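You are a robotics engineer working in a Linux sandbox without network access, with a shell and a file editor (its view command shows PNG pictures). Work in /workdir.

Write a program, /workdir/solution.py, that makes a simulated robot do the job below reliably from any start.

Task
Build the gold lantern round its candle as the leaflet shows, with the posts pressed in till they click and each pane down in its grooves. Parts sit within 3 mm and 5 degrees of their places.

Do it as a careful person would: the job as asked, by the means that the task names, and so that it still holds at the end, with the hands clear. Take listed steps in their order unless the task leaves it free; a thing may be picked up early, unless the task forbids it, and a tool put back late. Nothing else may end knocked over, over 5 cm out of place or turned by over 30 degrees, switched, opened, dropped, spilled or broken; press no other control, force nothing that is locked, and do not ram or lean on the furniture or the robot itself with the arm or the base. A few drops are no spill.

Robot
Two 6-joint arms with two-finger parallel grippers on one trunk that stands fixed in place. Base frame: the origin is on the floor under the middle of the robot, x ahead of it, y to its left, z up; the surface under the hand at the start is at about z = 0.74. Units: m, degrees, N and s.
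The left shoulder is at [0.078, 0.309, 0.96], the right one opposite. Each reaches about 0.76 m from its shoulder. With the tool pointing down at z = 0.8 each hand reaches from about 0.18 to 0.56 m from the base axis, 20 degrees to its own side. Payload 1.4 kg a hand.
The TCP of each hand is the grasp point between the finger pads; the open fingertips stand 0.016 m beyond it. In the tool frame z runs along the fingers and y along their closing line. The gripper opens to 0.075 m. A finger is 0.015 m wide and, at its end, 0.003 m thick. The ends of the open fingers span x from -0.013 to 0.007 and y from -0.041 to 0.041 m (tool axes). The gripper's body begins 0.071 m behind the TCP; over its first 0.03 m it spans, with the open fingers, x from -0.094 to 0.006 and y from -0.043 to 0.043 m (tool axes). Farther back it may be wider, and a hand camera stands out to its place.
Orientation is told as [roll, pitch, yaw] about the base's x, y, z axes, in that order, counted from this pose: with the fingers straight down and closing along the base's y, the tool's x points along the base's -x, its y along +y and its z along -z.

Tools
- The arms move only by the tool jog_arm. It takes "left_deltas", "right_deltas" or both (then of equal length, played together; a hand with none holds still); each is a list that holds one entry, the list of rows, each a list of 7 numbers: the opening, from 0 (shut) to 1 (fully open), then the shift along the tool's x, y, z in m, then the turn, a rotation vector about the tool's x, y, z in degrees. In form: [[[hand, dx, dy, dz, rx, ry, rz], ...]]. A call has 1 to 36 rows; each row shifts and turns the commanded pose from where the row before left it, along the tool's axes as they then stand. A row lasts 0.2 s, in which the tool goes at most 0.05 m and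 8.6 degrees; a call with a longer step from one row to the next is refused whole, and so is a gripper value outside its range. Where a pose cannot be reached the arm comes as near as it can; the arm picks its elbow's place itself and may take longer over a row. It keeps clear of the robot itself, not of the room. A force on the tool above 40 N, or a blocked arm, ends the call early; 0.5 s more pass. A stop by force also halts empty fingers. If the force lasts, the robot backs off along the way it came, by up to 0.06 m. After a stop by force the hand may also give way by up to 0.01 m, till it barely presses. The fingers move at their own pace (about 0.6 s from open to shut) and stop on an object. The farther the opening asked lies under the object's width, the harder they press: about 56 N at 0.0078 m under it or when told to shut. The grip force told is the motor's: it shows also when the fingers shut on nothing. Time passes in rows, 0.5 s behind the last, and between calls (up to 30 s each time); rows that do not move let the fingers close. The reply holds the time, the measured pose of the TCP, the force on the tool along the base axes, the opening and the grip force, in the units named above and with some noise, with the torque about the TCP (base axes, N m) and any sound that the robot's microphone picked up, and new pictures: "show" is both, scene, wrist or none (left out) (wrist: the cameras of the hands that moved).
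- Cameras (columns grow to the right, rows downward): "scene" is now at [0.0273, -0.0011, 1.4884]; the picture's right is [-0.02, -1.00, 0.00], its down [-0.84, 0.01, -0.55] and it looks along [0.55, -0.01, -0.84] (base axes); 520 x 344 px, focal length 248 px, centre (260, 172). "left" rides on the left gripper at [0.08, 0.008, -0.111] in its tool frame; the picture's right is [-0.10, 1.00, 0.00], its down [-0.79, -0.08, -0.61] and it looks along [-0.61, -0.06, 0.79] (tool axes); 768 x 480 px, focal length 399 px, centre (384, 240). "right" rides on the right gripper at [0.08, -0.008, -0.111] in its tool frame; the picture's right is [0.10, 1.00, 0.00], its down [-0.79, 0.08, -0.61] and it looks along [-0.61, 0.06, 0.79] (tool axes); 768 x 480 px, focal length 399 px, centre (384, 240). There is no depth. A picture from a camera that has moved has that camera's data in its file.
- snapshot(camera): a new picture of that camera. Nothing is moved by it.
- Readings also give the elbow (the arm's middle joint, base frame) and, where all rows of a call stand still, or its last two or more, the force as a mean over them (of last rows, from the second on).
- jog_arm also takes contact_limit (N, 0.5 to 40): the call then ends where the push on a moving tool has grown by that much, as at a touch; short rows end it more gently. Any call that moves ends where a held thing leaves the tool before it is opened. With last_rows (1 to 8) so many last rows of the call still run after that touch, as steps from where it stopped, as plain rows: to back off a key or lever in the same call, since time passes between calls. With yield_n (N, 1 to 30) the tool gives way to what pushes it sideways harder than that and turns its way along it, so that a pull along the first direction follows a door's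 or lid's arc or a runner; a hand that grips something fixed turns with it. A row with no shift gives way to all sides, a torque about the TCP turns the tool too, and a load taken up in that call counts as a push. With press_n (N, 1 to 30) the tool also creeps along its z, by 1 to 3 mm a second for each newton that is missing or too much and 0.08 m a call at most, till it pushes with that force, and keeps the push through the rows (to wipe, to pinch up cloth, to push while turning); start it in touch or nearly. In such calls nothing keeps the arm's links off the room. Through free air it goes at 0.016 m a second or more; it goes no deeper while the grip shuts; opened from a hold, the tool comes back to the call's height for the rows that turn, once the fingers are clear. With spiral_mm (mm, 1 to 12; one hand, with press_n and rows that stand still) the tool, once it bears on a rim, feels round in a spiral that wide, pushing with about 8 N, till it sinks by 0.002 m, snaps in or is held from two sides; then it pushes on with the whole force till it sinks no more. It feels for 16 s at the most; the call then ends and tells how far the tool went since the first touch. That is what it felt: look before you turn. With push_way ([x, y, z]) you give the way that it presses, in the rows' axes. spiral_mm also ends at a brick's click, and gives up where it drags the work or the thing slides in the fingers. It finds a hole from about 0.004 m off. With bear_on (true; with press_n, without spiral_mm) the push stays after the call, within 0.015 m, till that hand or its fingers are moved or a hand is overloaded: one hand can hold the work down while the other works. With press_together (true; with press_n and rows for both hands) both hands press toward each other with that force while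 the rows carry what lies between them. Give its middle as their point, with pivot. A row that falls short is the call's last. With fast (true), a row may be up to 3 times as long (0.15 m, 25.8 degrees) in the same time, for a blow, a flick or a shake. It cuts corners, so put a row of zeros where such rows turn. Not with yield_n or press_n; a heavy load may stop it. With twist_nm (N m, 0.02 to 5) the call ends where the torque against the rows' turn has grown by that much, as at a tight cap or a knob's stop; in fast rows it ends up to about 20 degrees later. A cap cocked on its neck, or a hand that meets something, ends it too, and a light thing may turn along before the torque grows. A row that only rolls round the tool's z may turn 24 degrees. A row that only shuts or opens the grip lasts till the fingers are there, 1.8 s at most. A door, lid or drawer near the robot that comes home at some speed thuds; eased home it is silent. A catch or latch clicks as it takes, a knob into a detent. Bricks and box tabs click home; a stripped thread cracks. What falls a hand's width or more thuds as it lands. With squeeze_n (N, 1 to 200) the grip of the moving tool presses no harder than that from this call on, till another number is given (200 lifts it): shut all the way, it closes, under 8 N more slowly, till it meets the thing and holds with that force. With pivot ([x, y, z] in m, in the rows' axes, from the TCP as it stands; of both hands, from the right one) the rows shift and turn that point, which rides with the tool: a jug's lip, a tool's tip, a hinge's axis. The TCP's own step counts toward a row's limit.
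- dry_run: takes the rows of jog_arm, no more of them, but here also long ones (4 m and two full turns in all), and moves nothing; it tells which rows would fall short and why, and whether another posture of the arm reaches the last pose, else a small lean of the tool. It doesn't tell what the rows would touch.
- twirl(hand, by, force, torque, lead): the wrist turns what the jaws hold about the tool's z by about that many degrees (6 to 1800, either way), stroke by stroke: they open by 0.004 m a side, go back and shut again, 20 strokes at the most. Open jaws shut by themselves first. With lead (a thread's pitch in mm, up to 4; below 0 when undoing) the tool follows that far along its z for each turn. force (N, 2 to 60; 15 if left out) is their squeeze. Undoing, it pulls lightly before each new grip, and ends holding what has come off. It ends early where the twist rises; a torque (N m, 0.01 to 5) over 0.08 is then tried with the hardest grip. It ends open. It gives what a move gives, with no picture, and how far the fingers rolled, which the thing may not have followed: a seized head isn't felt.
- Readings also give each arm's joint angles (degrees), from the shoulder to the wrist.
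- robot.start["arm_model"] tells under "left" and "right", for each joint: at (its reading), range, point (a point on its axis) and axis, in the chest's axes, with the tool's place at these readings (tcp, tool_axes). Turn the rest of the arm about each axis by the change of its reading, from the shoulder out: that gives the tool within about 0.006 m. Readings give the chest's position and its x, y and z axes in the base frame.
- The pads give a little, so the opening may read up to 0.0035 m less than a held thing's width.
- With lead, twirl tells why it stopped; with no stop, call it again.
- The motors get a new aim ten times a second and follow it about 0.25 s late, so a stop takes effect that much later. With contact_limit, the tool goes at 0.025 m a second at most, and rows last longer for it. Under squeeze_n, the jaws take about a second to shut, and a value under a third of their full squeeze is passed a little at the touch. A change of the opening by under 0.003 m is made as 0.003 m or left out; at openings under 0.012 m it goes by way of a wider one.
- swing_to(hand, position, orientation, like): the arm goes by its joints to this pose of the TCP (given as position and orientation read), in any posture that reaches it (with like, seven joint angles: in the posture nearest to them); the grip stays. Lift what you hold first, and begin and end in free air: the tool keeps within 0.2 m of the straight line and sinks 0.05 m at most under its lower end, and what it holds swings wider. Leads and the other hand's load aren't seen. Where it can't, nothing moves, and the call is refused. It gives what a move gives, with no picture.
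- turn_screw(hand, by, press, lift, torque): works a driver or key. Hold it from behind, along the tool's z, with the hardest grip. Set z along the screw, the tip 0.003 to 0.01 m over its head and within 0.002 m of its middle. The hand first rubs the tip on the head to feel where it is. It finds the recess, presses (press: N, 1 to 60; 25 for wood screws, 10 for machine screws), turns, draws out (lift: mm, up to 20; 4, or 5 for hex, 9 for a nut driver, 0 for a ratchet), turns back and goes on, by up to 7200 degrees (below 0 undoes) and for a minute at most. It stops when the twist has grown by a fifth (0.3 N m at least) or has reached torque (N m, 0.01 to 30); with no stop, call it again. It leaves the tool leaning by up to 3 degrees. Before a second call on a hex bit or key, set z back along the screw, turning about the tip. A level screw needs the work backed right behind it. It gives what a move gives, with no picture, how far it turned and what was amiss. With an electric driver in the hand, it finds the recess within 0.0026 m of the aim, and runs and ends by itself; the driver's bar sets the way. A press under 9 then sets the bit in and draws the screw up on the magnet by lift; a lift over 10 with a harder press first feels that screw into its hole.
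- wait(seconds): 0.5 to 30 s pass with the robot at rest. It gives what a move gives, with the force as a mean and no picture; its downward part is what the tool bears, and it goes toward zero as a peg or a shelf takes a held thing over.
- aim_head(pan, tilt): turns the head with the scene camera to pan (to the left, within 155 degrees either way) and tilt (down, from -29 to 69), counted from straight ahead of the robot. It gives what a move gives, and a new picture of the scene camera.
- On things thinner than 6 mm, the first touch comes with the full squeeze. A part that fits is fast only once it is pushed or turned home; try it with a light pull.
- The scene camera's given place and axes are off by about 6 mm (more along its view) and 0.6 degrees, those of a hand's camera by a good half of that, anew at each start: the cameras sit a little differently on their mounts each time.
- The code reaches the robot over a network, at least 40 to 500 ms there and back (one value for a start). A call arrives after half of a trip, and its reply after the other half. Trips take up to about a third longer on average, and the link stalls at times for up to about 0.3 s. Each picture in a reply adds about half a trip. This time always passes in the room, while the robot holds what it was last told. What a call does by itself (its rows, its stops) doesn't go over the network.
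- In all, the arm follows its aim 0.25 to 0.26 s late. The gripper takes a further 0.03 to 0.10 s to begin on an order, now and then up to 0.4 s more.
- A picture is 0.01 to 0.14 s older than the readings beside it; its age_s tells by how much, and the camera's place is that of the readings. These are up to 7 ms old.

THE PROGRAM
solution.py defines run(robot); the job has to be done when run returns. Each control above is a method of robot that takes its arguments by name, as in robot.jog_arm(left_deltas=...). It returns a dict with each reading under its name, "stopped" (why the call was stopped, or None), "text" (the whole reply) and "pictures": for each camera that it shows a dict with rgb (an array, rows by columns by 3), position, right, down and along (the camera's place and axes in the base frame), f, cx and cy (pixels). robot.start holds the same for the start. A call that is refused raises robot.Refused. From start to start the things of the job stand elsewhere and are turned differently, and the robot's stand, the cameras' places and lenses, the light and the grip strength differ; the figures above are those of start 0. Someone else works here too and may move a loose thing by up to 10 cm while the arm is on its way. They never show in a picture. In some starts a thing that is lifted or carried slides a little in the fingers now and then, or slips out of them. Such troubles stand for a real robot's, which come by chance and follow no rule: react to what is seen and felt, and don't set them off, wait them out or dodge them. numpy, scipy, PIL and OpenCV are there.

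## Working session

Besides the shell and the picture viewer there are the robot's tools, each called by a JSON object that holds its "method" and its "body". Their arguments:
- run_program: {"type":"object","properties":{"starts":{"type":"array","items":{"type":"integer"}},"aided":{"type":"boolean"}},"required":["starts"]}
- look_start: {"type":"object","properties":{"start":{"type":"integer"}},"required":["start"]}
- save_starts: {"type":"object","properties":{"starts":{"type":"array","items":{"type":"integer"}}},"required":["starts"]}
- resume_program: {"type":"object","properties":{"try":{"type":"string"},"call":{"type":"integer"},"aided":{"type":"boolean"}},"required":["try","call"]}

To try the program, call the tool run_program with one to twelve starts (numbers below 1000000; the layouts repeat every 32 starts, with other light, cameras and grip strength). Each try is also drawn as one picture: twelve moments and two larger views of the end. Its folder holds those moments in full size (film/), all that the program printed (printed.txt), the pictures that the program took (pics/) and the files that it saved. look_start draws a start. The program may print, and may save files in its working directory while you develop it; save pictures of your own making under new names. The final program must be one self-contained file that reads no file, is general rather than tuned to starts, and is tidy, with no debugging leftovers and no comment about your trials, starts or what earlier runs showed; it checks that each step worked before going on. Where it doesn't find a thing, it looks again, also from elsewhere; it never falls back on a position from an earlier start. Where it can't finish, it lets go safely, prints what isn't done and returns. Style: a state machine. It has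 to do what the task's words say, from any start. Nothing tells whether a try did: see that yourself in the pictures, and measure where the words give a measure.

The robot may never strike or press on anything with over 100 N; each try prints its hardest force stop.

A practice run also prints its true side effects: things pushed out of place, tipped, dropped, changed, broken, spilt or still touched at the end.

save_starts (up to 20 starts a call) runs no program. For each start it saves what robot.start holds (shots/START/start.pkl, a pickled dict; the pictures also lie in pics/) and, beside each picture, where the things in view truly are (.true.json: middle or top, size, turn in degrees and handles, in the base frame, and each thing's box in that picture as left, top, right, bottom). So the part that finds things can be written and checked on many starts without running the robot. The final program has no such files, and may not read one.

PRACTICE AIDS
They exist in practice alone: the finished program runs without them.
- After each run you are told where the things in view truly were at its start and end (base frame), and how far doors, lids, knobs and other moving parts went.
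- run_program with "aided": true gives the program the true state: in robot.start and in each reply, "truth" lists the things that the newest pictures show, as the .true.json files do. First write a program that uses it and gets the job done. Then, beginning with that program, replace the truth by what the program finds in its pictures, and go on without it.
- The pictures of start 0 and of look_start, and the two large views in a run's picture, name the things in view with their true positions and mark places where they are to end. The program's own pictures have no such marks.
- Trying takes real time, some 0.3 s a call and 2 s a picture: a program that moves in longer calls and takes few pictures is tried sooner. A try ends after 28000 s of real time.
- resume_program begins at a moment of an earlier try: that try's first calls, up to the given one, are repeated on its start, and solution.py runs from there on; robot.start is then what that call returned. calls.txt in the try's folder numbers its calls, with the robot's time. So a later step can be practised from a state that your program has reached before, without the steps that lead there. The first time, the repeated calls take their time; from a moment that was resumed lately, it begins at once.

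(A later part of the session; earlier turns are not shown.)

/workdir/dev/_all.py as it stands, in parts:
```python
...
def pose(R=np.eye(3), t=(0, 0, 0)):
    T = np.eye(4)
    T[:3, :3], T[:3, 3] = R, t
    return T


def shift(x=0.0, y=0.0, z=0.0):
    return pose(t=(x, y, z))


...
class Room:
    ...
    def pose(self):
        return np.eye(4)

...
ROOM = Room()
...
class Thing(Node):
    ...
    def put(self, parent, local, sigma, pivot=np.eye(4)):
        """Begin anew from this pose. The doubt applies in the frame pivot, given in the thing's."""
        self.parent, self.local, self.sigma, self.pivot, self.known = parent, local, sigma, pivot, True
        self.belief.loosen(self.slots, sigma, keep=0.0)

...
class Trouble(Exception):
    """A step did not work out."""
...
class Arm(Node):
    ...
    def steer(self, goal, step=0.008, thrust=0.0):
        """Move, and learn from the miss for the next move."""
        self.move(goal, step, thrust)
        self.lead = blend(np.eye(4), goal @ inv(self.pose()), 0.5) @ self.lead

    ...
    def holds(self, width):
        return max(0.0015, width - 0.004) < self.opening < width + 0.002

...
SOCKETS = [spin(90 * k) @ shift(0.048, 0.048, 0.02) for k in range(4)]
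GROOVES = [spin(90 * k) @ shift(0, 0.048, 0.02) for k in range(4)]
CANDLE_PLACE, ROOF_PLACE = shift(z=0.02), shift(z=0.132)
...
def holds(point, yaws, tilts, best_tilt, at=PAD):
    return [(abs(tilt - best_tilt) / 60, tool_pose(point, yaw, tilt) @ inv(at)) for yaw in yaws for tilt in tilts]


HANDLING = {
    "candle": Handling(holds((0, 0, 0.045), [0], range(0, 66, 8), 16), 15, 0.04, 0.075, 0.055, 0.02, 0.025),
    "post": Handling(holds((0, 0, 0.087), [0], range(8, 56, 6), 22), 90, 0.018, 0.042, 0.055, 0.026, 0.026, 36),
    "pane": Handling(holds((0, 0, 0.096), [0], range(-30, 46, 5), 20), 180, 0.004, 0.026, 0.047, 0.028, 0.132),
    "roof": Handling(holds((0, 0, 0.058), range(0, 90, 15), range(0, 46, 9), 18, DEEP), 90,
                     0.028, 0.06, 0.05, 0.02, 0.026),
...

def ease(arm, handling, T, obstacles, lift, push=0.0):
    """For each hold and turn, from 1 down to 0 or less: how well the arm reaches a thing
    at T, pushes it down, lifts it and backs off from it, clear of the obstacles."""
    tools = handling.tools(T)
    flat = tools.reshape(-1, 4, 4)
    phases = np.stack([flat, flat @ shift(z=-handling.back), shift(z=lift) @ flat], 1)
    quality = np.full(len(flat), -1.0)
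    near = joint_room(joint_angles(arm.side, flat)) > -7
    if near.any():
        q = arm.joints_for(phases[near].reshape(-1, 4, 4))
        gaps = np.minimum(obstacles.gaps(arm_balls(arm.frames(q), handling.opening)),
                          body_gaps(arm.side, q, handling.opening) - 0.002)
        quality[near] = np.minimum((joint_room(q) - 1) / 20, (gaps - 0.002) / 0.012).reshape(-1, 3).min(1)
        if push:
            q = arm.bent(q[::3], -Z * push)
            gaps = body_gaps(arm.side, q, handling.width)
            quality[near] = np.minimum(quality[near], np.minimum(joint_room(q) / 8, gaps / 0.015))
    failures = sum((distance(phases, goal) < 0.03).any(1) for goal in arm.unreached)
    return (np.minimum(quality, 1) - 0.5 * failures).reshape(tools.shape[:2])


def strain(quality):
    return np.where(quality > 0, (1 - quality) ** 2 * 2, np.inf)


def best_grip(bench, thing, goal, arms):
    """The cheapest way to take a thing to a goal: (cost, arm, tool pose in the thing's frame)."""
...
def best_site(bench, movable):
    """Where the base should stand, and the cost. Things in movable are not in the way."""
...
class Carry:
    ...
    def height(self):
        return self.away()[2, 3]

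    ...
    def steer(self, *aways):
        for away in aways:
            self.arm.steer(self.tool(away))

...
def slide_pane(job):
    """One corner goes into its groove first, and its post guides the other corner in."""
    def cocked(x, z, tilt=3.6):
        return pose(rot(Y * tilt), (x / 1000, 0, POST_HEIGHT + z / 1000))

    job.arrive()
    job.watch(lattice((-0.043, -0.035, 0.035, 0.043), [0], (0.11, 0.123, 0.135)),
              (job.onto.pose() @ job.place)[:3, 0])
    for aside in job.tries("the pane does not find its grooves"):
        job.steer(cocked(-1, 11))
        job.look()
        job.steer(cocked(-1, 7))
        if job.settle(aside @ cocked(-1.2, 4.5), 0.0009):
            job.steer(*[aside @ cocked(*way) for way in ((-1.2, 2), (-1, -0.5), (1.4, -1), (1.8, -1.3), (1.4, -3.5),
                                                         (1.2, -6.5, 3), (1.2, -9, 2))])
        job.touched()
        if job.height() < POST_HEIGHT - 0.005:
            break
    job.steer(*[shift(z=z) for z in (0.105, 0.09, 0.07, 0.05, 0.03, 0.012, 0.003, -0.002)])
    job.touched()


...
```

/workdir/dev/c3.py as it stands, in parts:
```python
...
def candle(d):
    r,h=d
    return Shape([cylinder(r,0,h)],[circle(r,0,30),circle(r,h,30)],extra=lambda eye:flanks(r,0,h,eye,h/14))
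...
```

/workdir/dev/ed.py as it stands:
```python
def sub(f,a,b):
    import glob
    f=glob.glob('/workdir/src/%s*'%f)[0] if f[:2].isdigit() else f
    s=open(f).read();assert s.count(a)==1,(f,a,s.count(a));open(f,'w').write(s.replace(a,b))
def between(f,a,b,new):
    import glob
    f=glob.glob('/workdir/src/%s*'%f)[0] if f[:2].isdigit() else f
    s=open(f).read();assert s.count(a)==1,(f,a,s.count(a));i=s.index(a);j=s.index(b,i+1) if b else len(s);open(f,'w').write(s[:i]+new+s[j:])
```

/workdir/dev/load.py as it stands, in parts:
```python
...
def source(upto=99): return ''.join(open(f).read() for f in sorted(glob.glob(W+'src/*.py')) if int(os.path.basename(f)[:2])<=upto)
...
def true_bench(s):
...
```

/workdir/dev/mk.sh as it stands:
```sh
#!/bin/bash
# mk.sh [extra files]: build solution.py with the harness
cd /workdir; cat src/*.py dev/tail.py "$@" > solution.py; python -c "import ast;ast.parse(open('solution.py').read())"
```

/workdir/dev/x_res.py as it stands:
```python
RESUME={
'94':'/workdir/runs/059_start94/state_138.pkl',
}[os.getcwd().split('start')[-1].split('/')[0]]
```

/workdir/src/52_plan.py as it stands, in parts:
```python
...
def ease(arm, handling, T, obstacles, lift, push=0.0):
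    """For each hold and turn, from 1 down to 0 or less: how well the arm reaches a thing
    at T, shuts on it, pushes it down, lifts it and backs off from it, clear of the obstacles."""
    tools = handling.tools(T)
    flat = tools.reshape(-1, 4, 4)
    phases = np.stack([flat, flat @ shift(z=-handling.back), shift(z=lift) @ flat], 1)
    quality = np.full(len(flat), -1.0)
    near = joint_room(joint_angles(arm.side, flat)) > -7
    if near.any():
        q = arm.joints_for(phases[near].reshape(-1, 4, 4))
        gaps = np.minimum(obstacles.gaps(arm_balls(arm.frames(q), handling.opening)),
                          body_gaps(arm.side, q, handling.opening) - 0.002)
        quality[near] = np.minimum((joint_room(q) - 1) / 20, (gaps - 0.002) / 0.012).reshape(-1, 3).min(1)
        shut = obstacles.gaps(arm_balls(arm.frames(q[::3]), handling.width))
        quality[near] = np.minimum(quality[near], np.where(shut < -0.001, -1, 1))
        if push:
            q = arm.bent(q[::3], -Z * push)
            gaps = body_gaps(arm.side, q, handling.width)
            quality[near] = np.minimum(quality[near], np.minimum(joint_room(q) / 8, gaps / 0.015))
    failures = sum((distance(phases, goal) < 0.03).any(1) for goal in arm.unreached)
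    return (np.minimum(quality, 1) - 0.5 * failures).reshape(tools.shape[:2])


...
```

```bash
cd /workdir/dev && cat > e1.py <<'EOF'
from ed import *
sub('56','''    job.steer(*[shift(z=z) for z in (0.105, 0.09, 0.07, 0.05, 0.03, 0.012, 0.003, -0.002)])
''','''    for z in (0.105, 0.09, 0.07, 0.05, 0.03, 0.012, 0.003, -0.002):
        job.steer(shift(z=z))
        if job.height() > z + 0.015:
            raise Trouble("the pane is held back on its way down")
''')
EOF
python e1.py; cat > w6.py <<'EOF'
from load import *
import _all,collections
src=source();i=src.index('def ease(');j=src.index('def strain');ns=dict(vars(_all));exec(src[i:j].replace('shut < -0.001','shut < -9'),ns)
old,new=ns['ease'],_all.ease;C=collections.Counter()
def both(arm,h,T,*k):
    a,b=old(arm,h,T,*k),new(arm,h,T,*k);name=[k for k,v in HANDLING.items() if v is h][0]
    C[name,'feasible']+=int((a>0).sum())
    for n in np.flatnonzero(((a>0)&(b<=0)).any(1)): C[name,'vetoed tilt %.0f'%np.degrees(np.arctan2(h.holds[n][0,2],-h.holds[n][2,2]))]+=1
    return b
_all.ease=both
for s in range(0,32,3):
    try: B=true_bench(s)
    except KeyError: continue
    c,site=best_site(B,[B.base]);best_grip(B,B.base,site,B.arms);best_grip(B,B.candle,B.base.pose()@CANDLE_PLACE,B.arms)
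    B.candle.put(B.base,CANDLE_PLACE,np.zeros(6));best_grip(B,B.base,site,B.arms);B.base.put(ROOM,site,np.zeros(6))
    for p,k in zip(B.posts,SOCKETS): best_grip(B,p,site@k,B.arms);p.put(B.base,k,np.zeros(6))
    for p,k in zip(B.panes,GROOVES): best_grip(B,p,site@k,B.arms);p.put(B.base,k,np.zeros(6))
    best_grip(B,B.roof,site@ROOF_PLACE,B.arms)
for k in sorted(C): print(k,C[k])
EOF
timeout 500 python w6.py; cd ..; dev/mk.sh dev/x_edge.py
```

```text
('base', 'feasible') 6420
('candle', 'feasible') 2976
('pane', 'feasible') 31891
('pane', 'vetoed tilt -10') 6
('pane', 'vetoed tilt -15') 3
('pane', 'vetoed tilt -20') 6
('pane', 'vetoed tilt -25') 7
('pane', 'vetoed tilt -30') 9
('post', 'feasible') 17414
('roof', 'feasible') 22490
```

{"method": "run_program", "body": {"starts": [116,115,112,120], "aided": true}}

```text
start 116: the program ran to its end; ended at 1343 s after 938 calls; force stops 0; side effects: none; picture: runs/068_start116/film.png
truly, at the start (base frame, m): lantern base middle [0.399, -0.06, 0.754], turned -70.0 degrees; lantern candle middle [0.364, -0.25, 0.78], turned 3.0 degrees; lantern roof middle [0.314, 0.154, 0.776], turned -155.0 degrees; trellis pane middle [0.328, -0.428, 0.804], turned -80.0 degrees; trellis pane middle [0.377, -0.419, 0.804], turned -80.0 degrees; trellis pane middle [0.426, -0.41, 0.804], turned -80.0 degrees; trellis pane middle [0.475, -0.401, 0.804], turned -80.0 degrees; lantern post middle [0.536, 0.19, 0.813], turned -84.0 degrees; lantern post middle [0.542, 0.131, 0.813], turned -84.0 degrees; lantern post middle [0.549, 0.071, 0.813], turned -84.0 degrees; lantern post middle [0.555, 0.011, 0.813], turned -84.0 degrees; slotted block middle [0.401, -0.415, 0.753], turned -80.0 degrees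; lantern leaflet middle [0.728, -0.188, 0.873], turned -94.0 degrees; post block middle [0.545, 0.101, 0.75], turned -84.0 degrees
truly, at the end (base frame, m): lantern base middle [0.338, -0.087, 0.754], turned -87.0 degrees; lantern roof middle [0.338, -0.087, 0.908], turned 92.0 degrees; trellis pane middle [0.29, -0.089, 0.818], turned 93.0 degrees; trellis pane middle [0.386, -0.085, 0.818], turned -87.0 degrees; trellis pane middle [0.341, -0.134, 0.818], turned 3.0 degrees; lantern post middle [0.388, -0.132, 0.814], turned -87.0 degrees; lantern post middle [0.292, -0.137, 0.814], turned -177.0 degrees; lantern post middle [0.287, -0.041, 0.814], turned -178.0 degrees; slotted block middle [0.402, -0.415, 0.753], turned -80.0 degrees; large crystal ball middle [0.46, -0.675, 0.757], turned -90.0 degrees
Trouble: the pane is not seen where it should be
446 set_pane Trouble: the pane is not seen where it should be
619 set_pane Trouble: the right arm did not get there: stopped in row 16 (right hand): the held thing left the tool; the commanded pose is now the measured one
The pane has slipped out of the fingers.
703 set_pane Trouble: the pane cannot be set in as it was held
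The lantern is built.
calls 938 pics 275 real s 1431 cpu 264

start 115: the program ran to its end; ended at 1399 s after 1033 calls; force stops 0; side effects: none; picture: runs/068_start115/film.png
truly, at the start (base frame, m): lantern base middle [0.47, -0.143, 0.754], turned -163.0 degrees; lantern candle middle [0.343, -0.092, 0.78], turned -98.0 degrees; lantern roof middle [0.377, 0.17, 0.776], turned 136.0 degrees; trellis pane middle [0.25, -0.436, 0.804], turned -82.0 degrees; trellis pane middle [0.3, -0.429, 0.804], turned -82.0 degrees; trellis pane middle [0.349, -0.422, 0.804], turned -82.0 degrees; trellis pane middle [0.399, -0.415, 0.804], turned -82.0 degrees; lantern post middle [0.558, 0.245, 0.813], turned -84.0 degrees; lantern post middle [0.564, 0.185, 0.813], turned -84.0 degrees; lantern post middle [0.571, 0.125, 0.813], turned -84.0 degrees; lantern post middle [0.577, 0.066, 0.813], turned -84.0 degrees; slotted block middle [0.324, -0.425, 0.753], turned -82.0 degrees; post block middle [0.568, 0.155, 0.75], turned -84.0 degrees; lantern leaflet middle [0.757, -0.162, 0.873], turned -84.0 degrees
truly, at the end (base frame, m): lantern base middle [0.361, -0.041, 0.754], turned -176.0 degrees; lantern candle middle [0.361, -0.041, 0.8], turned -110.0 degrees; lantern roof middle [0.377, 0.17, 0.776], turned 136.0 degrees; trellis pane middle [0.549, -0.22, 0.742], turned 171.0 degrees; trellis pane middle [0.313, -0.044, 0.818], turned 94.0 degrees; trellis pane middle [0.358, 0.007, 0.818], turned 3.0 degrees; trellis pane middle [0.409, -0.038, 0.818], turned 94.0 degrees; lantern post middle [0.412, -0.086, 0.814], turned -86.0 degrees; lantern post middle [0.316, -0.092, 0.814], turned -176.0 degrees; lantern post middle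 [0.406, 0.01, 0.814], turned -86.0 degrees; lantern post middle [0.31, 0.004, 0.814], turned -176.0 degrees; slotted block middle [0.329, -0.431, 0.753], turned -83.0 degrees; post block middle [0.568, 0.155, 0.75], turned -84.0 degrees
481 set_pane Trouble: the pane is not seen where it should be
817 set_pane Trouble: the pane is not seen where it should be
835 set_pane Trouble: the fingers missed the pane
857 set_pane Trouble: the pane is not seen where it should be
878 set_pane Trouble: the fingers missed the pane
902 set_pane Trouble: the fingers missed the pane
927 set_pane Trouble: the fingers missed the pane
957 set_pane Trouble: the fingers missed the pane
988 set_pane Trouble: the fingers missed the pane
1010 set_pane Trouble: the pane is not seen where it should be
1031 set_pane Trouble: the pane is not seen where it should be
Not done: pane (1), roof (1)
calls 1033 pics 312 real s 1437 cpu 226

start 112: the program ran to its end; ended at 1050 s after 846 calls; force stops 0; side effects: none; picture: runs/068_start112/film.png
truly, at the start (base frame, m): lantern base middle [0.331, -0.047, 0.754], turned 120.0 degrees; lantern candle middle [0.518, -0.061, 0.78], turned -109.0 degrees; lantern roof middle [0.311, 0.175, 0.776], turned -67.0 degrees; trellis pane middle [0.423, -0.335, 0.804], turned -110.0 degrees; trellis pane middle [0.47, -0.352, 0.804], turned -110.0 degrees; trellis pane middle [0.517, -0.37, 0.804], turned -110.0 degrees; trellis pane middle [0.563, -0.387, 0.804], turned -110.0 degrees; lantern post middle [0.538, 0.235, 0.813], turned -83.0 degrees; lantern post middle [0.545, 0.175, 0.813], turned -83.0 degrees; lantern post middle [0.552, 0.116, 0.813], turned -83.0 degrees; lantern post middle [0.559, 0.056, 0.813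], turned -83.0 degrees; large crystal ball middle [0.46, -0.625, 0.757], turned -90.0 degrees; slotted block middle [0.493, -0.361, 0.753], turned -110.0 degrees; cross arm middle [0.325, -0.775, 0.761], turned -90.0 degrees; small crystal ball middle [0.46, -0.71, 0.755], turned -90.0 degrees; large crystal ball middle [0.455, -0.795, 0.757], turned -90.0 degrees
truly, at the end (base frame, m): lantern base middle [0.363, -0.052, 0.754], turned 93.0 degrees; lantern candle middle [0.362, -0.052, 0.8], turned -105.0 degrees; lantern roof middle [0.311, 0.175, 0.776], turned -67.0 degrees; trellis pane middle [0.361, -0.005, 0.818], turned -177.0 degrees; trellis pane middle [0.411, -0.05, 0.818], turned -87.0 degrees; trellis pane middle [0.365, -0.1, 0.818], turned -177.0 degrees; trellis pane middle [0.566, -0.388, 0.804], turned -110.0 degrees; lantern post middle [0.414, -0.098, 0.814], turned -86.0 degrees; lantern post middle [0.318, -0.103, 0.814], turned -176.0 degrees; lantern post middle [0.408, -0.002, 0.814], turned -86.0 degrees; lantern post middle [0.312, -0.007, 0.814], turned -177.0 degrees; slotted block middle [0.496, -0.362, 0.753], turned -110.0 degrees; large crystal ball middle [0.46, -0.625, 0.757], turned -90.0 degrees; crystal drop middle [0.54, -0.655, 0.776], turned -90.0 degrees; small crystal ball middle [0.46, -0.71, 0.755], turned -90.0 degrees
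375 set_pane Trouble: the pane is not seen where it should be
552 set_pane Trouble: the pane is not seen where it should be
781 set_pane Trouble: no hand can take a pane to its place
795 set_pane Trouble: no hand can take a pane to its place
803 set_pane Trouble: no hand can take a pane to its place
809 set_pane Trouble: no hand can take a pane to its place
815 set_pane Trouble: no hand can take a pane to its place
821 set_pane Trouble: no hand can take a pane to its place
827 set_pane Trouble: no hand can take a pane to its place
833 set_pane Trouble: no hand can take a pane to its place
839 set_pane Trouble: no hand can take a pane to its place
846 set_pane Trouble: no hand can take a pane to its place
Not done: pane (1), roof (1)
calls 846 pics 276 real s 1186 cpu 195

start 120: the program ran to its end; ended at 931 s after 707 calls; force stops 0; side effects: none; picture: runs/068_start120/film.png
truly, at the start (base frame, m): lantern base middle [0.449, -0.008, 0.754], turned 14.0 degrees; lantern candle middle [0.308, -0.152, 0.78], turned 20.0 degrees; lantern roof middle [0.425, 0.249, 0.776], turned 164.0 degrees; trellis pane middle [0.398, -0.206, 0.804], turned -125.0 degrees; trellis pane middle [0.439, -0.235, 0.804], turned -125.0 degrees; trellis pane middle [0.48, -0.264, 0.804], turned -125.0 degrees; trellis pane middle [0.521, -0.292, 0.804], turned -125.0 degrees; lantern post middle [0.557, 0.352, 0.813], turned -91.0 degrees; lantern post middle [0.555, 0.232, 0.813], turned -91.0 degrees; lantern post middle [0.554, 0.172, 0.813], turned -91.0 degrees; post block middle [0.556, 0.262, 0.75], turned -91.0 degrees; large crystal ball middle [0.51, -0.575, 0.757], turned -90.0 degrees; slotted block middle [0.459, -0.249, 0.753], turned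 -125.0 degrees; cross arm middle [0.375, -0.725, 0.761], turned -90.0 degrees; crystal drop middle [0.59, -0.605, 0.776], turned -90.0 degrees; large crystal ball middle [0.505, -0.745, 0.757], turned -90.0 degrees
truly, at the end (base frame, m): lantern base middle [0.334, -0.008, 0.754], turned 2.0 degrees; lantern candle middle [0.334, -0.007, 0.8], turned 24.0 degrees; lantern roof middle [0.425, 0.249, 0.776], turned 164.0 degrees; trellis pane middle [0.517, 0.072, 0.742], turned 18.0 degrees; trellis pane middle [0.332, 0.04, 0.818], turned -178.0 degrees; trellis pane middle [0.48, -0.264, 0.804], turned -125.0 degrees; trellis pane middle [0.521, -0.292, 0.804], turned -125.0 degrees; lantern post middle [0.38, 0.042, 0.814], turned -178.0 degrees; lantern post middle [0.284, 0.038, 0.814], turned -177.0 degrees; lantern post middle [0.288, -0.058, 0.814], turned -177.0 degrees; lantern post middle [0.383, -0.054, 0.814], turned -87.0 degrees; slotted block middle [0.46, -0.249, 0.753], turned -125.0 degrees; large crystal ball middle [0.51, -0.575, 0.757], turned -90.0 degrees; post block middle [0.555, 0.262, 0.75], turned -91.0 degrees; cross arm middle [0.375, -0.725, 0.761], turned -90.0 degrees; small crystal ball middle [0.51, -0.66, 0.755], turned -90.0 degrees
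71 set_post Trouble: the post slid in the fingers as it was lifted
517 set_pane Trouble: the pane is not seen where it should be
536 set_pane Trouble: the pane is not seen where it should be
555 set_pane Trouble: the fingers missed the pane
581 set_pane Trouble: the fingers missed the pane
603 set_pane Trouble: the fingers missed the pane
626 set_pane Trouble: the fingers missed the pane
647 set_pane Trouble: the pane is not seen where it should be
669 set_pane Trouble: the pane is not seen where it should be
690 set_pane Trouble: the pane is not seen where it should be
705 set_pane Trouble: the pane is not seen where it should be
Not done: pane (3), roof (1)
calls 707 pics 215 real s 969 cpu 145
```

```bash
cd /workdir; for s in 120 115; do echo == $s; grep "t STOOD\|t FOUND\|t TROUBLE\|STOP \|LEFT pane\|STANDING" runs/068_start$s/log.txt | cut -c1-215 | tail -44; done
```

```text
== 120
  71 t TROUBLE Trouble('the post slid in the fingers as it was lifted')
 276 t STANDING
   LEFT pane2 right [-2.19 -1.33  1.7   0.06  0.15  0.19] [-1.07 -0.75 -0.    0.   -0.    0.11]
   LEFT pane2 left [ 3.19 -1.59  1.56 -0.31 -0.45  0.3 ] [ 4.43 -2.15  0.   -0.01 -0.    0.62]
 326 t STOOD [ 327.99 -120.41  782.4 ] [ 0.97 -0.26  0.  ]
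 341 t FOUND [ 328.03 -120.74  782.47] [-0.97  0.26  0.  ]
   LEFT pane2 right [-1.42  1.45  2.69 -0.05  0.04 -0.04] [-3.    1.78 -0.    0.01 -0.   -0.48]
   LEFT pane2 right [ 0.54  0.45  0.13 -0.08 -0.1   0.09] [ 0.39 -0.07  0.05 -0.31 -0.    0.  ]
 424 t STANDING
   LEFT pane3 right [-3.18  0.31  3.16  0.35  0.64  0.22] [-4.23  1.32  0.    0.   -0.    0.06]
   LEFT pane3 left [ 1.83  0.49  0.52  0.05 -0.04 -0.06] [ 3.31  1.28  0.   -0.   -0.   -0.03]
 478 t STOOD [514.38  26.2  782.4 ] [ 0.77 -0.64  0.  ]
 492 t FOUND [513.33  25.74 782.14] [ 0.77 -0.64 -0.  ]
 517 t TROUBLE Trouble('the pane is not seen where it should be')
 536 t TROUBLE Trouble('the pane is not seen where it should be')
 555 t TROUBLE Trouble('the fingers missed the pane')
 581 t TROUBLE Trouble('the fingers missed the pane')
 603 t TROUBLE Trouble('the fingers missed the pane')
 626 t TROUBLE Trouble('the fingers missed the pane')
 647 t TROUBLE Trouble('the pane is not seen where it should be')
 669 t TROUBLE Trouble('the pane is not seen where it should be')
 690 t TROUBLE Trouble('the pane is not seen where it should be')
 705 t TROUBLE Trouble('the pane is not seen where it should be')
== 115
 248 t STANDING
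   LEFT pane3 right [-0.87  1.04  1.25  0.18  0.26  0.14] [-0.1   2.9   0.    0.01  0.    0.02]
   LEFT pane3 right [ 1.95 -0.03  0.21 -0.13  0.06 -0.06] [ 3.16  0.84 -0.   -0.01  0.   -0.07]
 298 t STOOD [ 470.41 -216.77  782.4 ] [-0.01  1.   -0.  ]
 312 t FOUND [ 472.07 -218.44  782.25] [-0.01  1.   -0.  ]
   LEFT pane3 right [-2.7  -1.65  1.86 -0.1  -0.06  0.34] [-3.7  -2.38 -0.    0.01 -0.    0.18]
   LEFT pane3 right [-0.66  0.82  0.94  0.05  0.1  -0.  ] [-0.04  0.06 -0.04  0.1   0.19  0.05]
 386 t STANDING
   LEFT pane2 right [ 1.63 -1.01  0.04 -0.18 -0.21  0.07] [ 2.69 -0.99  0.    0.01  0.   -0.51]
   LEFT pane2 right [-2.51 -0.48  2.9  -0.15  0.02 -0.18] [-5.14  0.42  0.01  0.   -0.   -0.62]
 435 t STOOD [ 479.76 -148.02  782.41] [-0.8 -0.6  0. ]
 449 t FOUND [ 480.53 -147.74  783.31] [-0.79 -0.62  0.03]
 481 t TROUBLE Trouble('the pane is not seen where it should be')
 504 t FOUND [ 315.35 -277.59  741.29] [ 0.2  -0.98 -0.01]
     STOP 0.51 pane block [ 355.43 -374.94] [-0.13  0.99] right [ 0.34  0.   -0.94] station [ 346.34 -307.05] -172 off [ -26.81   33.29   -0.65   -0.25    0.58 -175.84] from [ 315.35 -277.6   743.29] -168 1.8s
     STOP 0.42 pane block [ 355.43 -374.81] [-0.13  0.99] right [ 0.34  0.   -0.94] station [ 346.39 -306.91] -172 off [ -2.67  -0.63  -0.79  -0.09  -0.31 178.92] from [ 343.82 -307.89  743.16] -173 1.7s
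   LEFT pane2 right [ 0.87  0.18 -0.32 -0.08 -0.08  0.05] [ 0.27  0.46 -0.02 -0.08 -0.02 -0.21]
 575 t STANDING
   LEFT pane1 right [-0.92 -1.34 -1.73  0.06  0.29 -0.01] [-1.55 -0.55  0.01  0.01 -0.   -1.15]
   LEFT pane1 right [ 2.5   0.24  1.41 -0.17 -0.5   0.18] [ 3.88  1.15  0.    0.01  0.   -0.22]
 624 t STOOD [ 307.56 -213.28  782.4 ] [-0.24  0.97 -0.  ]
 638 t FOUND [ 309.01 -213.8   782.14] [ 0.24 -0.97 -0.01]
   LEFT pane1 right [ 0.51 -0.24  2.66  0.11  0.03 -0.22] [-0.25  0.07 -0.12 -0.07 -0.04  0.29]
 721 t STANDING
   LEFT pane0 right [ 1.69  0.04  2.58 -0.    0.16  0.11] [ 1.21  2.87  0.    0.01 -0.   -0.33]
   LEFT pane0 right [-1.4   0.05  3.39  0.2   0.08  0.13] [-0.95 -0.34  0.    0.01  0.   -1.01]
 774 t STOOD [ 386.32 -250.34  782.4 ] [-0.71 -0.71 -0.  ]
 786 t FOUND [ 386.5  -251.51  781.67] [ 0.71  0.7  -0.01]
 817 t TROUBLE Trouble('the pane is not seen where it should be')
 835 t TROUBLE Trouble('the fingers missed the pane')
 857 t TROUBLE Trouble('the pane is not seen where it should be')
 878 t TROUBLE Trouble('the fingers missed the pane')
 902 t TROUBLE Trouble('the fingers missed the pane')
 927 t TROUBLE Trouble('the fingers missed the pane')
 957 t TROUBLE Trouble('the fingers missed the pane')
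 988 t TROUBLE Trouble('the fingers missed the pane')
1010 t TROUBLE Trouble('the pane is not seen where it should be')
1031 t TROUBLE Trouble('the pane is not seen where it should be')
```

```bash
cd /workdir && f=runs/068_start120/log.txt; a=$(grep -n "^ 492 t FOUND" $f | cut -d: -f1); b=$(grep -n "^ 581 t TROUBLE" $f | cut -d: -f1); sed -n "$a,${b}p" $f | grep -v "miss \|settle" | cut -c1-210 | head -100
```

```text
 492 t FOUND [513.33  25.74 782.14] [ 0.77 -0.64 -0.  ]
 492 t STATE set_pane
 494 t648.2 r 16 rows sum [ 197.  -315.5  -58.8] at [ 277.4 -395.5 1027. ] F [0.5, -0.1, 0.4] op 0.0751   
 496 t650.1 l 6 rows sum [-30.3 -16.7  68. ] at [512.8  30.  853.3] F [-0.4, -0.1, -0.3] op 0.04   
 497 LOOK l base:19/0.95 paneB:92/0.96 post3:9/1.00 pane0:135/0.67 pane1:184/0.78 pane3:112/0.87   0.1s
 498 t651.3 l 2 rows sum [ 1.  -0.7 14.8] at [514.8  28.  837.5] F [0.0, -0.5, 0.1] op 0.04   
 499 t652.5 l 3 rows sum [ 0.9 -1.3 19.6] at [518.3  23.5 819. ] F [-1.7, 1.3, 0.4] op 0.04   
 500 LOOK l base:8/1.00 postB:6/0.83 paneB:73/0.96 pane0:126/0.73 pane1:146/0.71 pane3:120/0.88   0.1s
 501 t653.6 l 1 rows sum [ 0.3 -0.6  6.7] at [520.2  21.8 813.3] F [-1.7, 1.6, 0.4] op 0.04   
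 502 t654.8 l 2 rows sum [0. 0. 0.] at [520.5  21.9 813. ] F [1.5, -0.5, 1.7] op 0.003   
 503 t656.4 l 5 rows sum [-14.1   2.5 -29.8] at [522.   22.5 837.5] F [0.4, -0.9, -0.8] op 0.003   
 504 LOOK l base:5/1.00 paneB:81/0.96 pane0:129/0.71 pane1:155/0.75 pane3:69/0.91   0.1s
 506 t659.0 l 8 rows sum [  16.1  -17.3 -130.6] at [468.1  58.1 955.3] F [1.1, -0.9, 0.1] op 0.003   
 507 LOOK l base:45/0.87 paneB:90/0.98 candle:12/1.00 post0:87/0.90 post2:105/0.90 post3:127/0.91 pane1:16/0.44 pane2:61/0.85 pane3:69/0.91   0.1s
 508 t663.7 l 19 rows sum [ 46.9  -3.1 132.2] at [468.1  56.5 822. ] F [-0.4, 0.4, -0.2] op 0.003   
 509 LOOK l base:92/0.97 paneB:55/0.95 post0:128/0.88 post3:100/0.97 pane2:50/0.80 pane3:69/0.97   0.1s
 510 t664.8 l 1 rows sum [ 1.8 -1.2  5.5] at [467.   56.7 815.2] F [-0.2, 0.9, -0.2] op 0.003   
 511 t665.5 l 1 rows sum [ 2.4 -0.2  6.3] at [469.2  57.5 811.6] F [-2.9, 1.7, 0.6] op 0.003   
 512 LOOK l base:90/0.98 paneB:53/0.98 post0:121/0.88 post3:87/0.99 pane2:41/0.71 pane3:68/0.99   0.1s
 513 t666.6 l 1 rows sum [-2.1  1.2 -3.4] at [469.   56.1 812.2] F [0.5, 0.4, -0.4] op 0.003   
 514 t667.8 l 2 rows sum [0. 0. 0.] at [469.   56.1 812.1] F [-0.5, 0.7, 1.4] op 0.0402   
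 515 t669.2 l 4 rows sum [ -0.4   1.5 -40.9] at [465.5  70.3 847. ] F [0.2, -0.9, -1.1] op 0.0402   
 516 LOOK l base:100/0.99 paneB:51/1.00 post0:134/0.82 post2:6/0.67 post3:82/0.96 pane0:20/0.85 pane1:25/0.68 pane2:87/0.78 MISSING ['pane3'] 0.4s
 517 LOOK l base:100/0.98 paneB:51/1.00 post0:134/0.81 post2:6/0.67 post3:82/0.96 pane0:20/0.80 pane1:25/0.60 pane2:88/0.74 MISSING ['pane3'] 0.3s
 517 t TROUBLE Trouble('the pane is not seen where it should be')
 517 t STATE recover
 518 t671.0 l 1 rows sum [2.  1.1 2.7] at [465.3  70.7 846.9] F [-1.1, -1.4, 1.0] op 0.0402   
 519 t672.0 l 2 rows sum [  0.1   0.2 -10.4] at [463.9  74.8 851.5] F [-0.3, 0.3, -0.1] op 0.0402   
 520 t672.8 r 1 rows sum [-1.1  1.  -0.7] at [ 277.5 -394.7 1027. ] F [0.0, 0.5, -0.5] op 0.0751   
 520 t STATE survey
 522 LOOK s base:74/0.92 roof:48/1.00 postB:27/1.00 paneB:57/1.00 candle:14/1.00 post0:17/0.76 post1:15/0.53 post2:19/0.74 post3:20/0.65 pane0:38/0.89 pane1:42/0.74 pane2:4/1.00 pane3:48/0.65   0.1s
 524 t679.5 l 23 rows sum [ 277.5  211.8 -274.4] at [ 286.2  405.5 1030.8] F [1.1, 0.7, 0.0] op 0.0402   
     SHIFT pane3  [-0.    3.17 -0.61 -1.67 -0.    0.  ]
 526 LOOK s base:74/0.91 roof:49/1.00 postB:66/1.00 paneB:57/1.00 candle:14/1.00 post0:17/0.76 post1:15/0.53 post2:19/0.74 post3:20/0.70 pane0:38/0.89 pane1:42/0.76 pane2:4/1.00 pane3:55/0.75   0.3s
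 527 LOOK l roof:84/0.89 postB:136/1.00 MISSING ['pane3'] 0.3s
 528 LOOK r paneB:108/0.98 pane0:156/0.71 pane1:190/0.65   0.1s
 528 t STATE set_pane
 530 t687.7 r 25 rows sum [-72.6 286.8 394.7] at [500.9   0.2 814.4] F [-4.4, -0.7, 1.4] op 0.04   
     SHIFT pane3  [ 0.    7.7  -1.98  2.21 -0.01  0.05]
 531 LOOK r base:126/0.94 postB:38/1.00 paneB:3/1.00 candle:9/0.89 post0:49/0.90 post1:3/1.00 post3:38/0.76 pane2:31/0.84 pane3:85/0.56   0.1s
 532 t689.3 r 4 rows sum [ 1.7  0.8 17.2] at [495.6  13.4 798.4] F [0.0, -0.3, 0.8] op 0.04   
 533 t690.1 r 1 rows sum [ 1.7  1.  -1.3] at [496.   13.8 800.1] F [1.7, 0.1, -1.5] op 0.04   
 534 t691.3 r 3 rows sum [ 1.5  0.4 18.3] at [493.2  29.6 795.6] F [3.8, 1.2, -1.8] op 0.04   
 535 LOOK r base:90/0.97 postB:42/0.95 post0:56/0.95 post3:20/0.85 pane2:18/0.72 MISSING ['pane3'] 0.2s
 536 LOOK r base:90/0.96 postB:42/0.95 post0:56/0.96 post3:20/0.85 pane2:17/0.71 MISSING ['pane3'] 0.2s
 536 t TROUBLE Trouble('the pane is not seen where it should be')
 536 t STATE recover
 537 t693.0 r 2 rows sum [ 0.6  0.7 -9.5] at [495.5  24.7 801.1] F [0.4, 0.4, -0.2] op 0.04   
 538 t694.2 r 3 rows sum [ -1.   -1.  -20.6] at [496.7   8.6 808.8] F [-0.1, -0.5, -0.8] op 0.04   
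 539 t695.5 r 3 rows sum [  0.7   1.1 -22.2] at [504.2  -6.2 828.7] F [2.0, 0.3, -0.9] op 0.04   
 539 t STATE survey
 541 LOOK s base:75/0.92 roof:49/1.00 postB:66/1.00 paneB:46/1.00 candle:14/1.00 post0:17/0.76 post1:16/0.50 post2:19/0.74 post3:20/0.70 pane1:20/0.55 pane2:4/1.00 pane3:55/0.62   0.1s
 543 t702.6 r 25 rows sum [  68.6 -287.5 -386.3] at [ 277.9 -395.5 1026.9] F [1.3, -1.0, 1.5] op 0.04   
 545 LOOK s base:75/0.91 roof:49/1.00 postB:66/1.00 paneB:56/1.00 candle:14/1.00 post0:17/0.76 post1:16/0.50 post2:19/0.74 post3:20/0.70 pane0:38/0.87 pane1:42/0.76 pane2:4/1.00 pane3:53/0.68   0.1s
 546 LOOK l roof:81/0.90 postB:138/1.00 MISSING ['pane3'] 0.2s
 547 LOOK r paneB:106/0.98 pane0:167/0.68 pane1:195/0.67   0.1s
 547 t STATE set_pane
 549 t710.8 r 26 rows sum [-63.2 285.  399.9] at [500.4   3.  815.7] F [1.6, -0.4, 0.4] op 0.04   
 550 LOOK r base:122/0.95 postB:35/1.00 candle:7/0.71 post0:54/0.91 post3:36/0.75 pane2:33/0.79 pane3:94/0.57   0.1s
 551 t712.2 r 3 rows sum [ 1.9  0.3 16.3] at [497.1  15.1 804.5] F [-0.8, 0.5, -0.7] op 0.04   
 552 t713.4 r 3 rows sum [ 0.2 -0.5 19.8] at [492.9  30.6 792.9] F [0.9, 0.5, -0.8] op 0.04   
     SHIFT pane3  [ 0.   -0.15  6.07 -0.1   0.    0.06]
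 553 LOOK r base:78/0.96 postB:42/0.95 post0:56/0.96 post3:15/0.80 pane2:15/0.73 pane3:88/0.58   0.2s
 554 t714.8 r 1 rows sum [-3.8 -2.   2. ] at [490.1  28.9 786.3] F [4.4, 0.8, -1.8] op 0.04   
 555 t716.0 r 2 rows sum [0. 0. 0.] at [489.6  28.4 785.3] F [0.4, 0.5, 0.4] op 0.0   
 555 t TROUBLE Trouble('the fingers missed the pane')
 555 t STATE recover
 556 t717.1 r 2 rows sum [0. 0. 0.] at [489.4  28.8 785.3] F [-0.5, 0.2, 0.2] op 0.02   
 557 t718.1 r 2 rows sum [-1.2  0.8 -9.3] at [491.7  22.8 789.7] F [-1.7, -0.7, -0.3] op 0.02   
 558 t719.3 r 3 rows sum [ -0.3  -0.2 -21.2] at [494.6   7.7 799. ] F [1.4, -0.7, -1.5] op 0.02   
 559 t720.5 r 3 rows sum [  0.8   0.8 -22.4] at [501.4  -7.4 816.9] F [-0.7, -0.3, -0.1] op 0.02   
 560 t721.7 r 3 rows sum [ -0.9  -0.2 -20.3] at [509.  -23.6 834.2] F [-0.6, -0.3, -0.6] op 0.02   
 560 t STATE survey
 562 LOOK s base:76/0.89 roof:49/1.00 postB:66/1.00 paneB:47/1.00 candle:14/1.00 post0:17/0.76 post1:16/0.50 post2:19/0.74 post3:20/0.70 pane0:3/0.33 pane1:27/0.56 pane2:4/1.00 pane3:56/0.61   0.1s
 564 t728.9 r 25 rows sum [  78.  -281.6 -373.4] at [ 278.2 -395.9 1026.8] F [0.2, 0.3, 0.4] op 0.02   
 566 LOOK s base:76/0.88 roof:49/1.00 postB:66/1.00 paneB:56/1.00 candle:14/1.00 post0:17/0.76 post1:16/0.50 post2:19/0.74 post3:20/0.70 pane0:38/0.87 pane1:42/0.74 pane2:4/1.00 pane3:56/0.57   0.1s
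 567 LOOK l roof:82/0.89 postB:139/1.00 MISSING ['pane3'] 0.2s
 568 LOOK r paneB:106/0.98 pane0:170/0.69 pane1:194/0.65   0.1s
 568 t STATE set_pane
 570 t737.0 r 26 rows sum [-68.2 284.3 398.2] at [504.6  -1.  815.9] F [-0.4, -0.1, 0.1] op 0.04   
     SHIFT pane3  [-0.   -0.09 -8.74 -0.22 -0.01  0.01]
 571 LOOK r base:121/0.97 postB:36/1.00 candle:6/0.83 post0:49/0.94 post3:34/0.71 pane2:30/0.83 pane3:85/0.55   0.2s
 572 t738.5 r 3 rows sum [ 6.3 -0.2 21.8] at [495.1  17.2 803.4] F [-3.4, -0.7, 1.5] op 0.04   
 573 t739.8 r 3 rows sum [ 0.6  0.4 19.5] at [492.3  31.8 793.1] F [-4.5, -0.2, 1.1] op 0.04   
 574 LOOK r base:83/0.96 postB:45/0.96 post0:56/0.98 post3:15/0.87 pane2:16/0.94 MISSING ['pane3'] 0.2s
     SHIFT pane3  [ 0.   -0.03  7.62  0.17 -0.01  0.07]
 575 LOOK r base:83/0.96 postB:44/0.95 post0:57/0.95 post3:15/0.87 pane2:15/0.87 pane3:92/0.58   0.2s
 576 t741.3 r 1 rows sum [-4.7 -1.9  1.1] at [488.4  30.7 784.8] F [-1.3, -0.6, 0.4] op 0.04   
 577 t742.1 r 1 rows sum [ 0.3  1.1 -1.6] at [489.1  30.7 786. ] F [-0.3, 0.1, 0.3] op 0.04   
 578 t743.1 r 1 rows sum [ 0.   0.7 -1.1] at [491.5  30.6 789.8] F [-3.8, -0.8, 1.2] op 0.04   
 579 t743.9 r 1 rows sum [-1.1 -0.5  0.4] at [491.4  30.5 790.2] F [1.1, -0.2, 0.3] op 0.04   
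 580 t744.8 r 1 rows sum [-1.4 -0.4  0.5] at [491.1  29.3 788. ] F [1.6, -0.3, 0.2] op 0.04   
 581 t746.1 r 2 rows sum [0. 0. 0.] at [490.8  29.6 787.8] F [0.1, -0.4, -0.3] op 0.0   
 581 t TROUBLE Trouble('the fingers missed the pane')
```

```bash
cd /workdir; ls; ls src dev old; wc -l src/*.py; cat dev/mk.sh; cat dev/res.sh; cat dev/x_edge.py
```

```text
dev
old
pics
runs
shots
solution.py
src
start0
view
dev:
_all.py
a1.py
c1.py
c2.py
c3.py
cal_roof.py
cams.py
crop.py
e.py
e1.pkl
e1.py
e2.py
ed.py
ends.py
exp1.py
exp2.py
exp3.py
exp4.py
exp5.py
exp6.py
f1.py
g1.py
g2.py
h1.py
hr.py
hv.py
hv2.py
hv3.py
kin.py
kin0.py
kin_.py
lf.py
lg.sh
lib0.py
lib1.py
lint.py
load.py
m2.py
mk.sh
mont.py
p1.py
p2.py
p3.py
p4.py
p5.py
pb.py
pb2.py
plot.py
probe_b.pkl
pv.py
q.py
r1.py
r2.py
r3.py
r4.py
res.sh
rj.py
s1.py
s2.py
s3.py
show.py
survey.py
survey2.py
t.py
t1.py
t2.py
t3.py
t4.py
t5.py
t6.py
t7.py
t8.py
t9.py
tail.py
v.py
vis0.py
w1.py
w2.py
w3.py
w4.py
w5.py
w6.py
wl.py
wl2.py
x1.py
x2.py
x3.py
x4.py
x5.py
x_116.py
x_corner.py
x_drop.py
x_edge.py
x_lib.py
x_probe.py
x_r116.py
x_res.py
x_slid.py
x_slide.py
x_stop.py
x_tip.py
y1.py
y2.py
y3.py
y4.pkl
y4.py
y5.py
y6.py
y7.py
y8.py
z.py
zoom.py

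old:
final_a.py
final_b.py
load1.py
s032
s035
s052
s057
s059
s060
s063
src1

src:
00_head.py
10_geometry.py
12_kinematics.py
20_shapes_core.py
22_gripper.py
24_parts.py
26_bulk.py
28_belief.py
30_vision.py
32_search.py
40_arm.py
44_route.py
48_bench.py
52_plan.py
56_skills.py
57_flat.py
58_hunt.py
60_machine.py
    18 src/00_head.py
    94 src/10_geometry.py
    91 src/12_kinematics.py
    78 src/20_shapes_core.py
    21 src/22_gripper.py
    70 src/24_parts.py
   127 src/26_bulk.py
   106 src/28_belief.py
   217 src/30_vision.py
   115 src/32_search.py
   178 src/40_arm.py
    86 src/44_route.py
   230 src/48_bench.py
   256 src/52_plan.py
   306 src/56_skills.py
   184 src/57_flat.py
   176 src/58_hunt.py
   276 src/60_machine.py
  2629 total
#!/bin/bash
# mk.sh [extra files]: build solution.py with the harness
cd /workdir; cat src/*.py dev/tail.py "$@" > solution.py; python -c "import ast;ast.parse(open('solution.py').read())"
#!/bin/bash
# res.sh RUN_START:CALL ... [dev/extra.py]
echo "RESUME={" > /workdir/dev/x_res.py; extra=""
for a in "$@"; do
  case $a in dev/*) extra="$extra $a"; continue;; esac
  c=${a#*:}; a=${a%:*}; r=${a%_*}; s=${a#*_}
  f=/workdir/runs/$(printf %03d $((10#$r)))_start$s/state_$(printf %03d $((10#$c))).pkl; [ -f $f ] || echo MISSING $f
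  echo "'$s':'$f'," >> /workdir/dev/x_res.py
done
echo "}[os.getcwd().split('start')[-1].split('/')[0]]" >> /workdir/dev/x_res.py
/workdir/dev/mk.sh dev/x_res.py $extra
_set_pane=Builder.set_pane;STOOD=[];_handling_of=handling_of;FORCE=[]
def handling_of(t): return FALLEN['pane'] if t in FORCE else _handling_of(t)
def stand(B,th,r,box,gap):
    for _ in range(400):
        T=standing(*r.uniform(*box),TABLE)@UPSET['pane'][0];rows=moved_balls(T,BALLS['pane'])
        if B.clutter([th]).gaps(rows)<gap or not B.on_table(rows-[.02,0,0,0]): continue
        c,arm,hold=best_grip(B,th,T,B.arms)
        if c<3:
            take(B,arm,th,hold);FORCE.clear();j=Carry(B,th,ROOM,T);lower(j,0.);j.let_go();return True
def set_pane_(b):
    B=b.bench;loose=[p for p in B.panes if p not in b.done]
    if all(p.parent is B.pane_block for p in loose) and not b.drawn.get(B.pane_block):
        th=min(loose,key=lambda p:abs(p.point()[0]-.42))
        if len(STOOD)<=4-len(loose):
            STOOD.append(th);r=np.random.default_rng(int(abs(th.point()[0])*1e6));FORCE[:]=[th]
            log('%4d'%B.robot.n,'t STANDING')
            try: ok=stand(B,th,r,((.33,-.3,0),(.54,.1,360)),.025)
            finally: FORCE.clear()
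            if ok:
                stand(B,th,r,((.26,-.33,0),(.52,.05,360)),.012)
                log('%4d'%B.robot.n,'t STOOD',carry(th.pose(),Z*.0585)*1000,th.pose()[:3,2])
                th.put(ROOM,standing(*(th.point()[:2]+r.normal(size=2)*.04),0,.9),np.zeros(6));th.lose();return b.find
    return _set_pane(b)
Builder.set_pane=set_pane_
```

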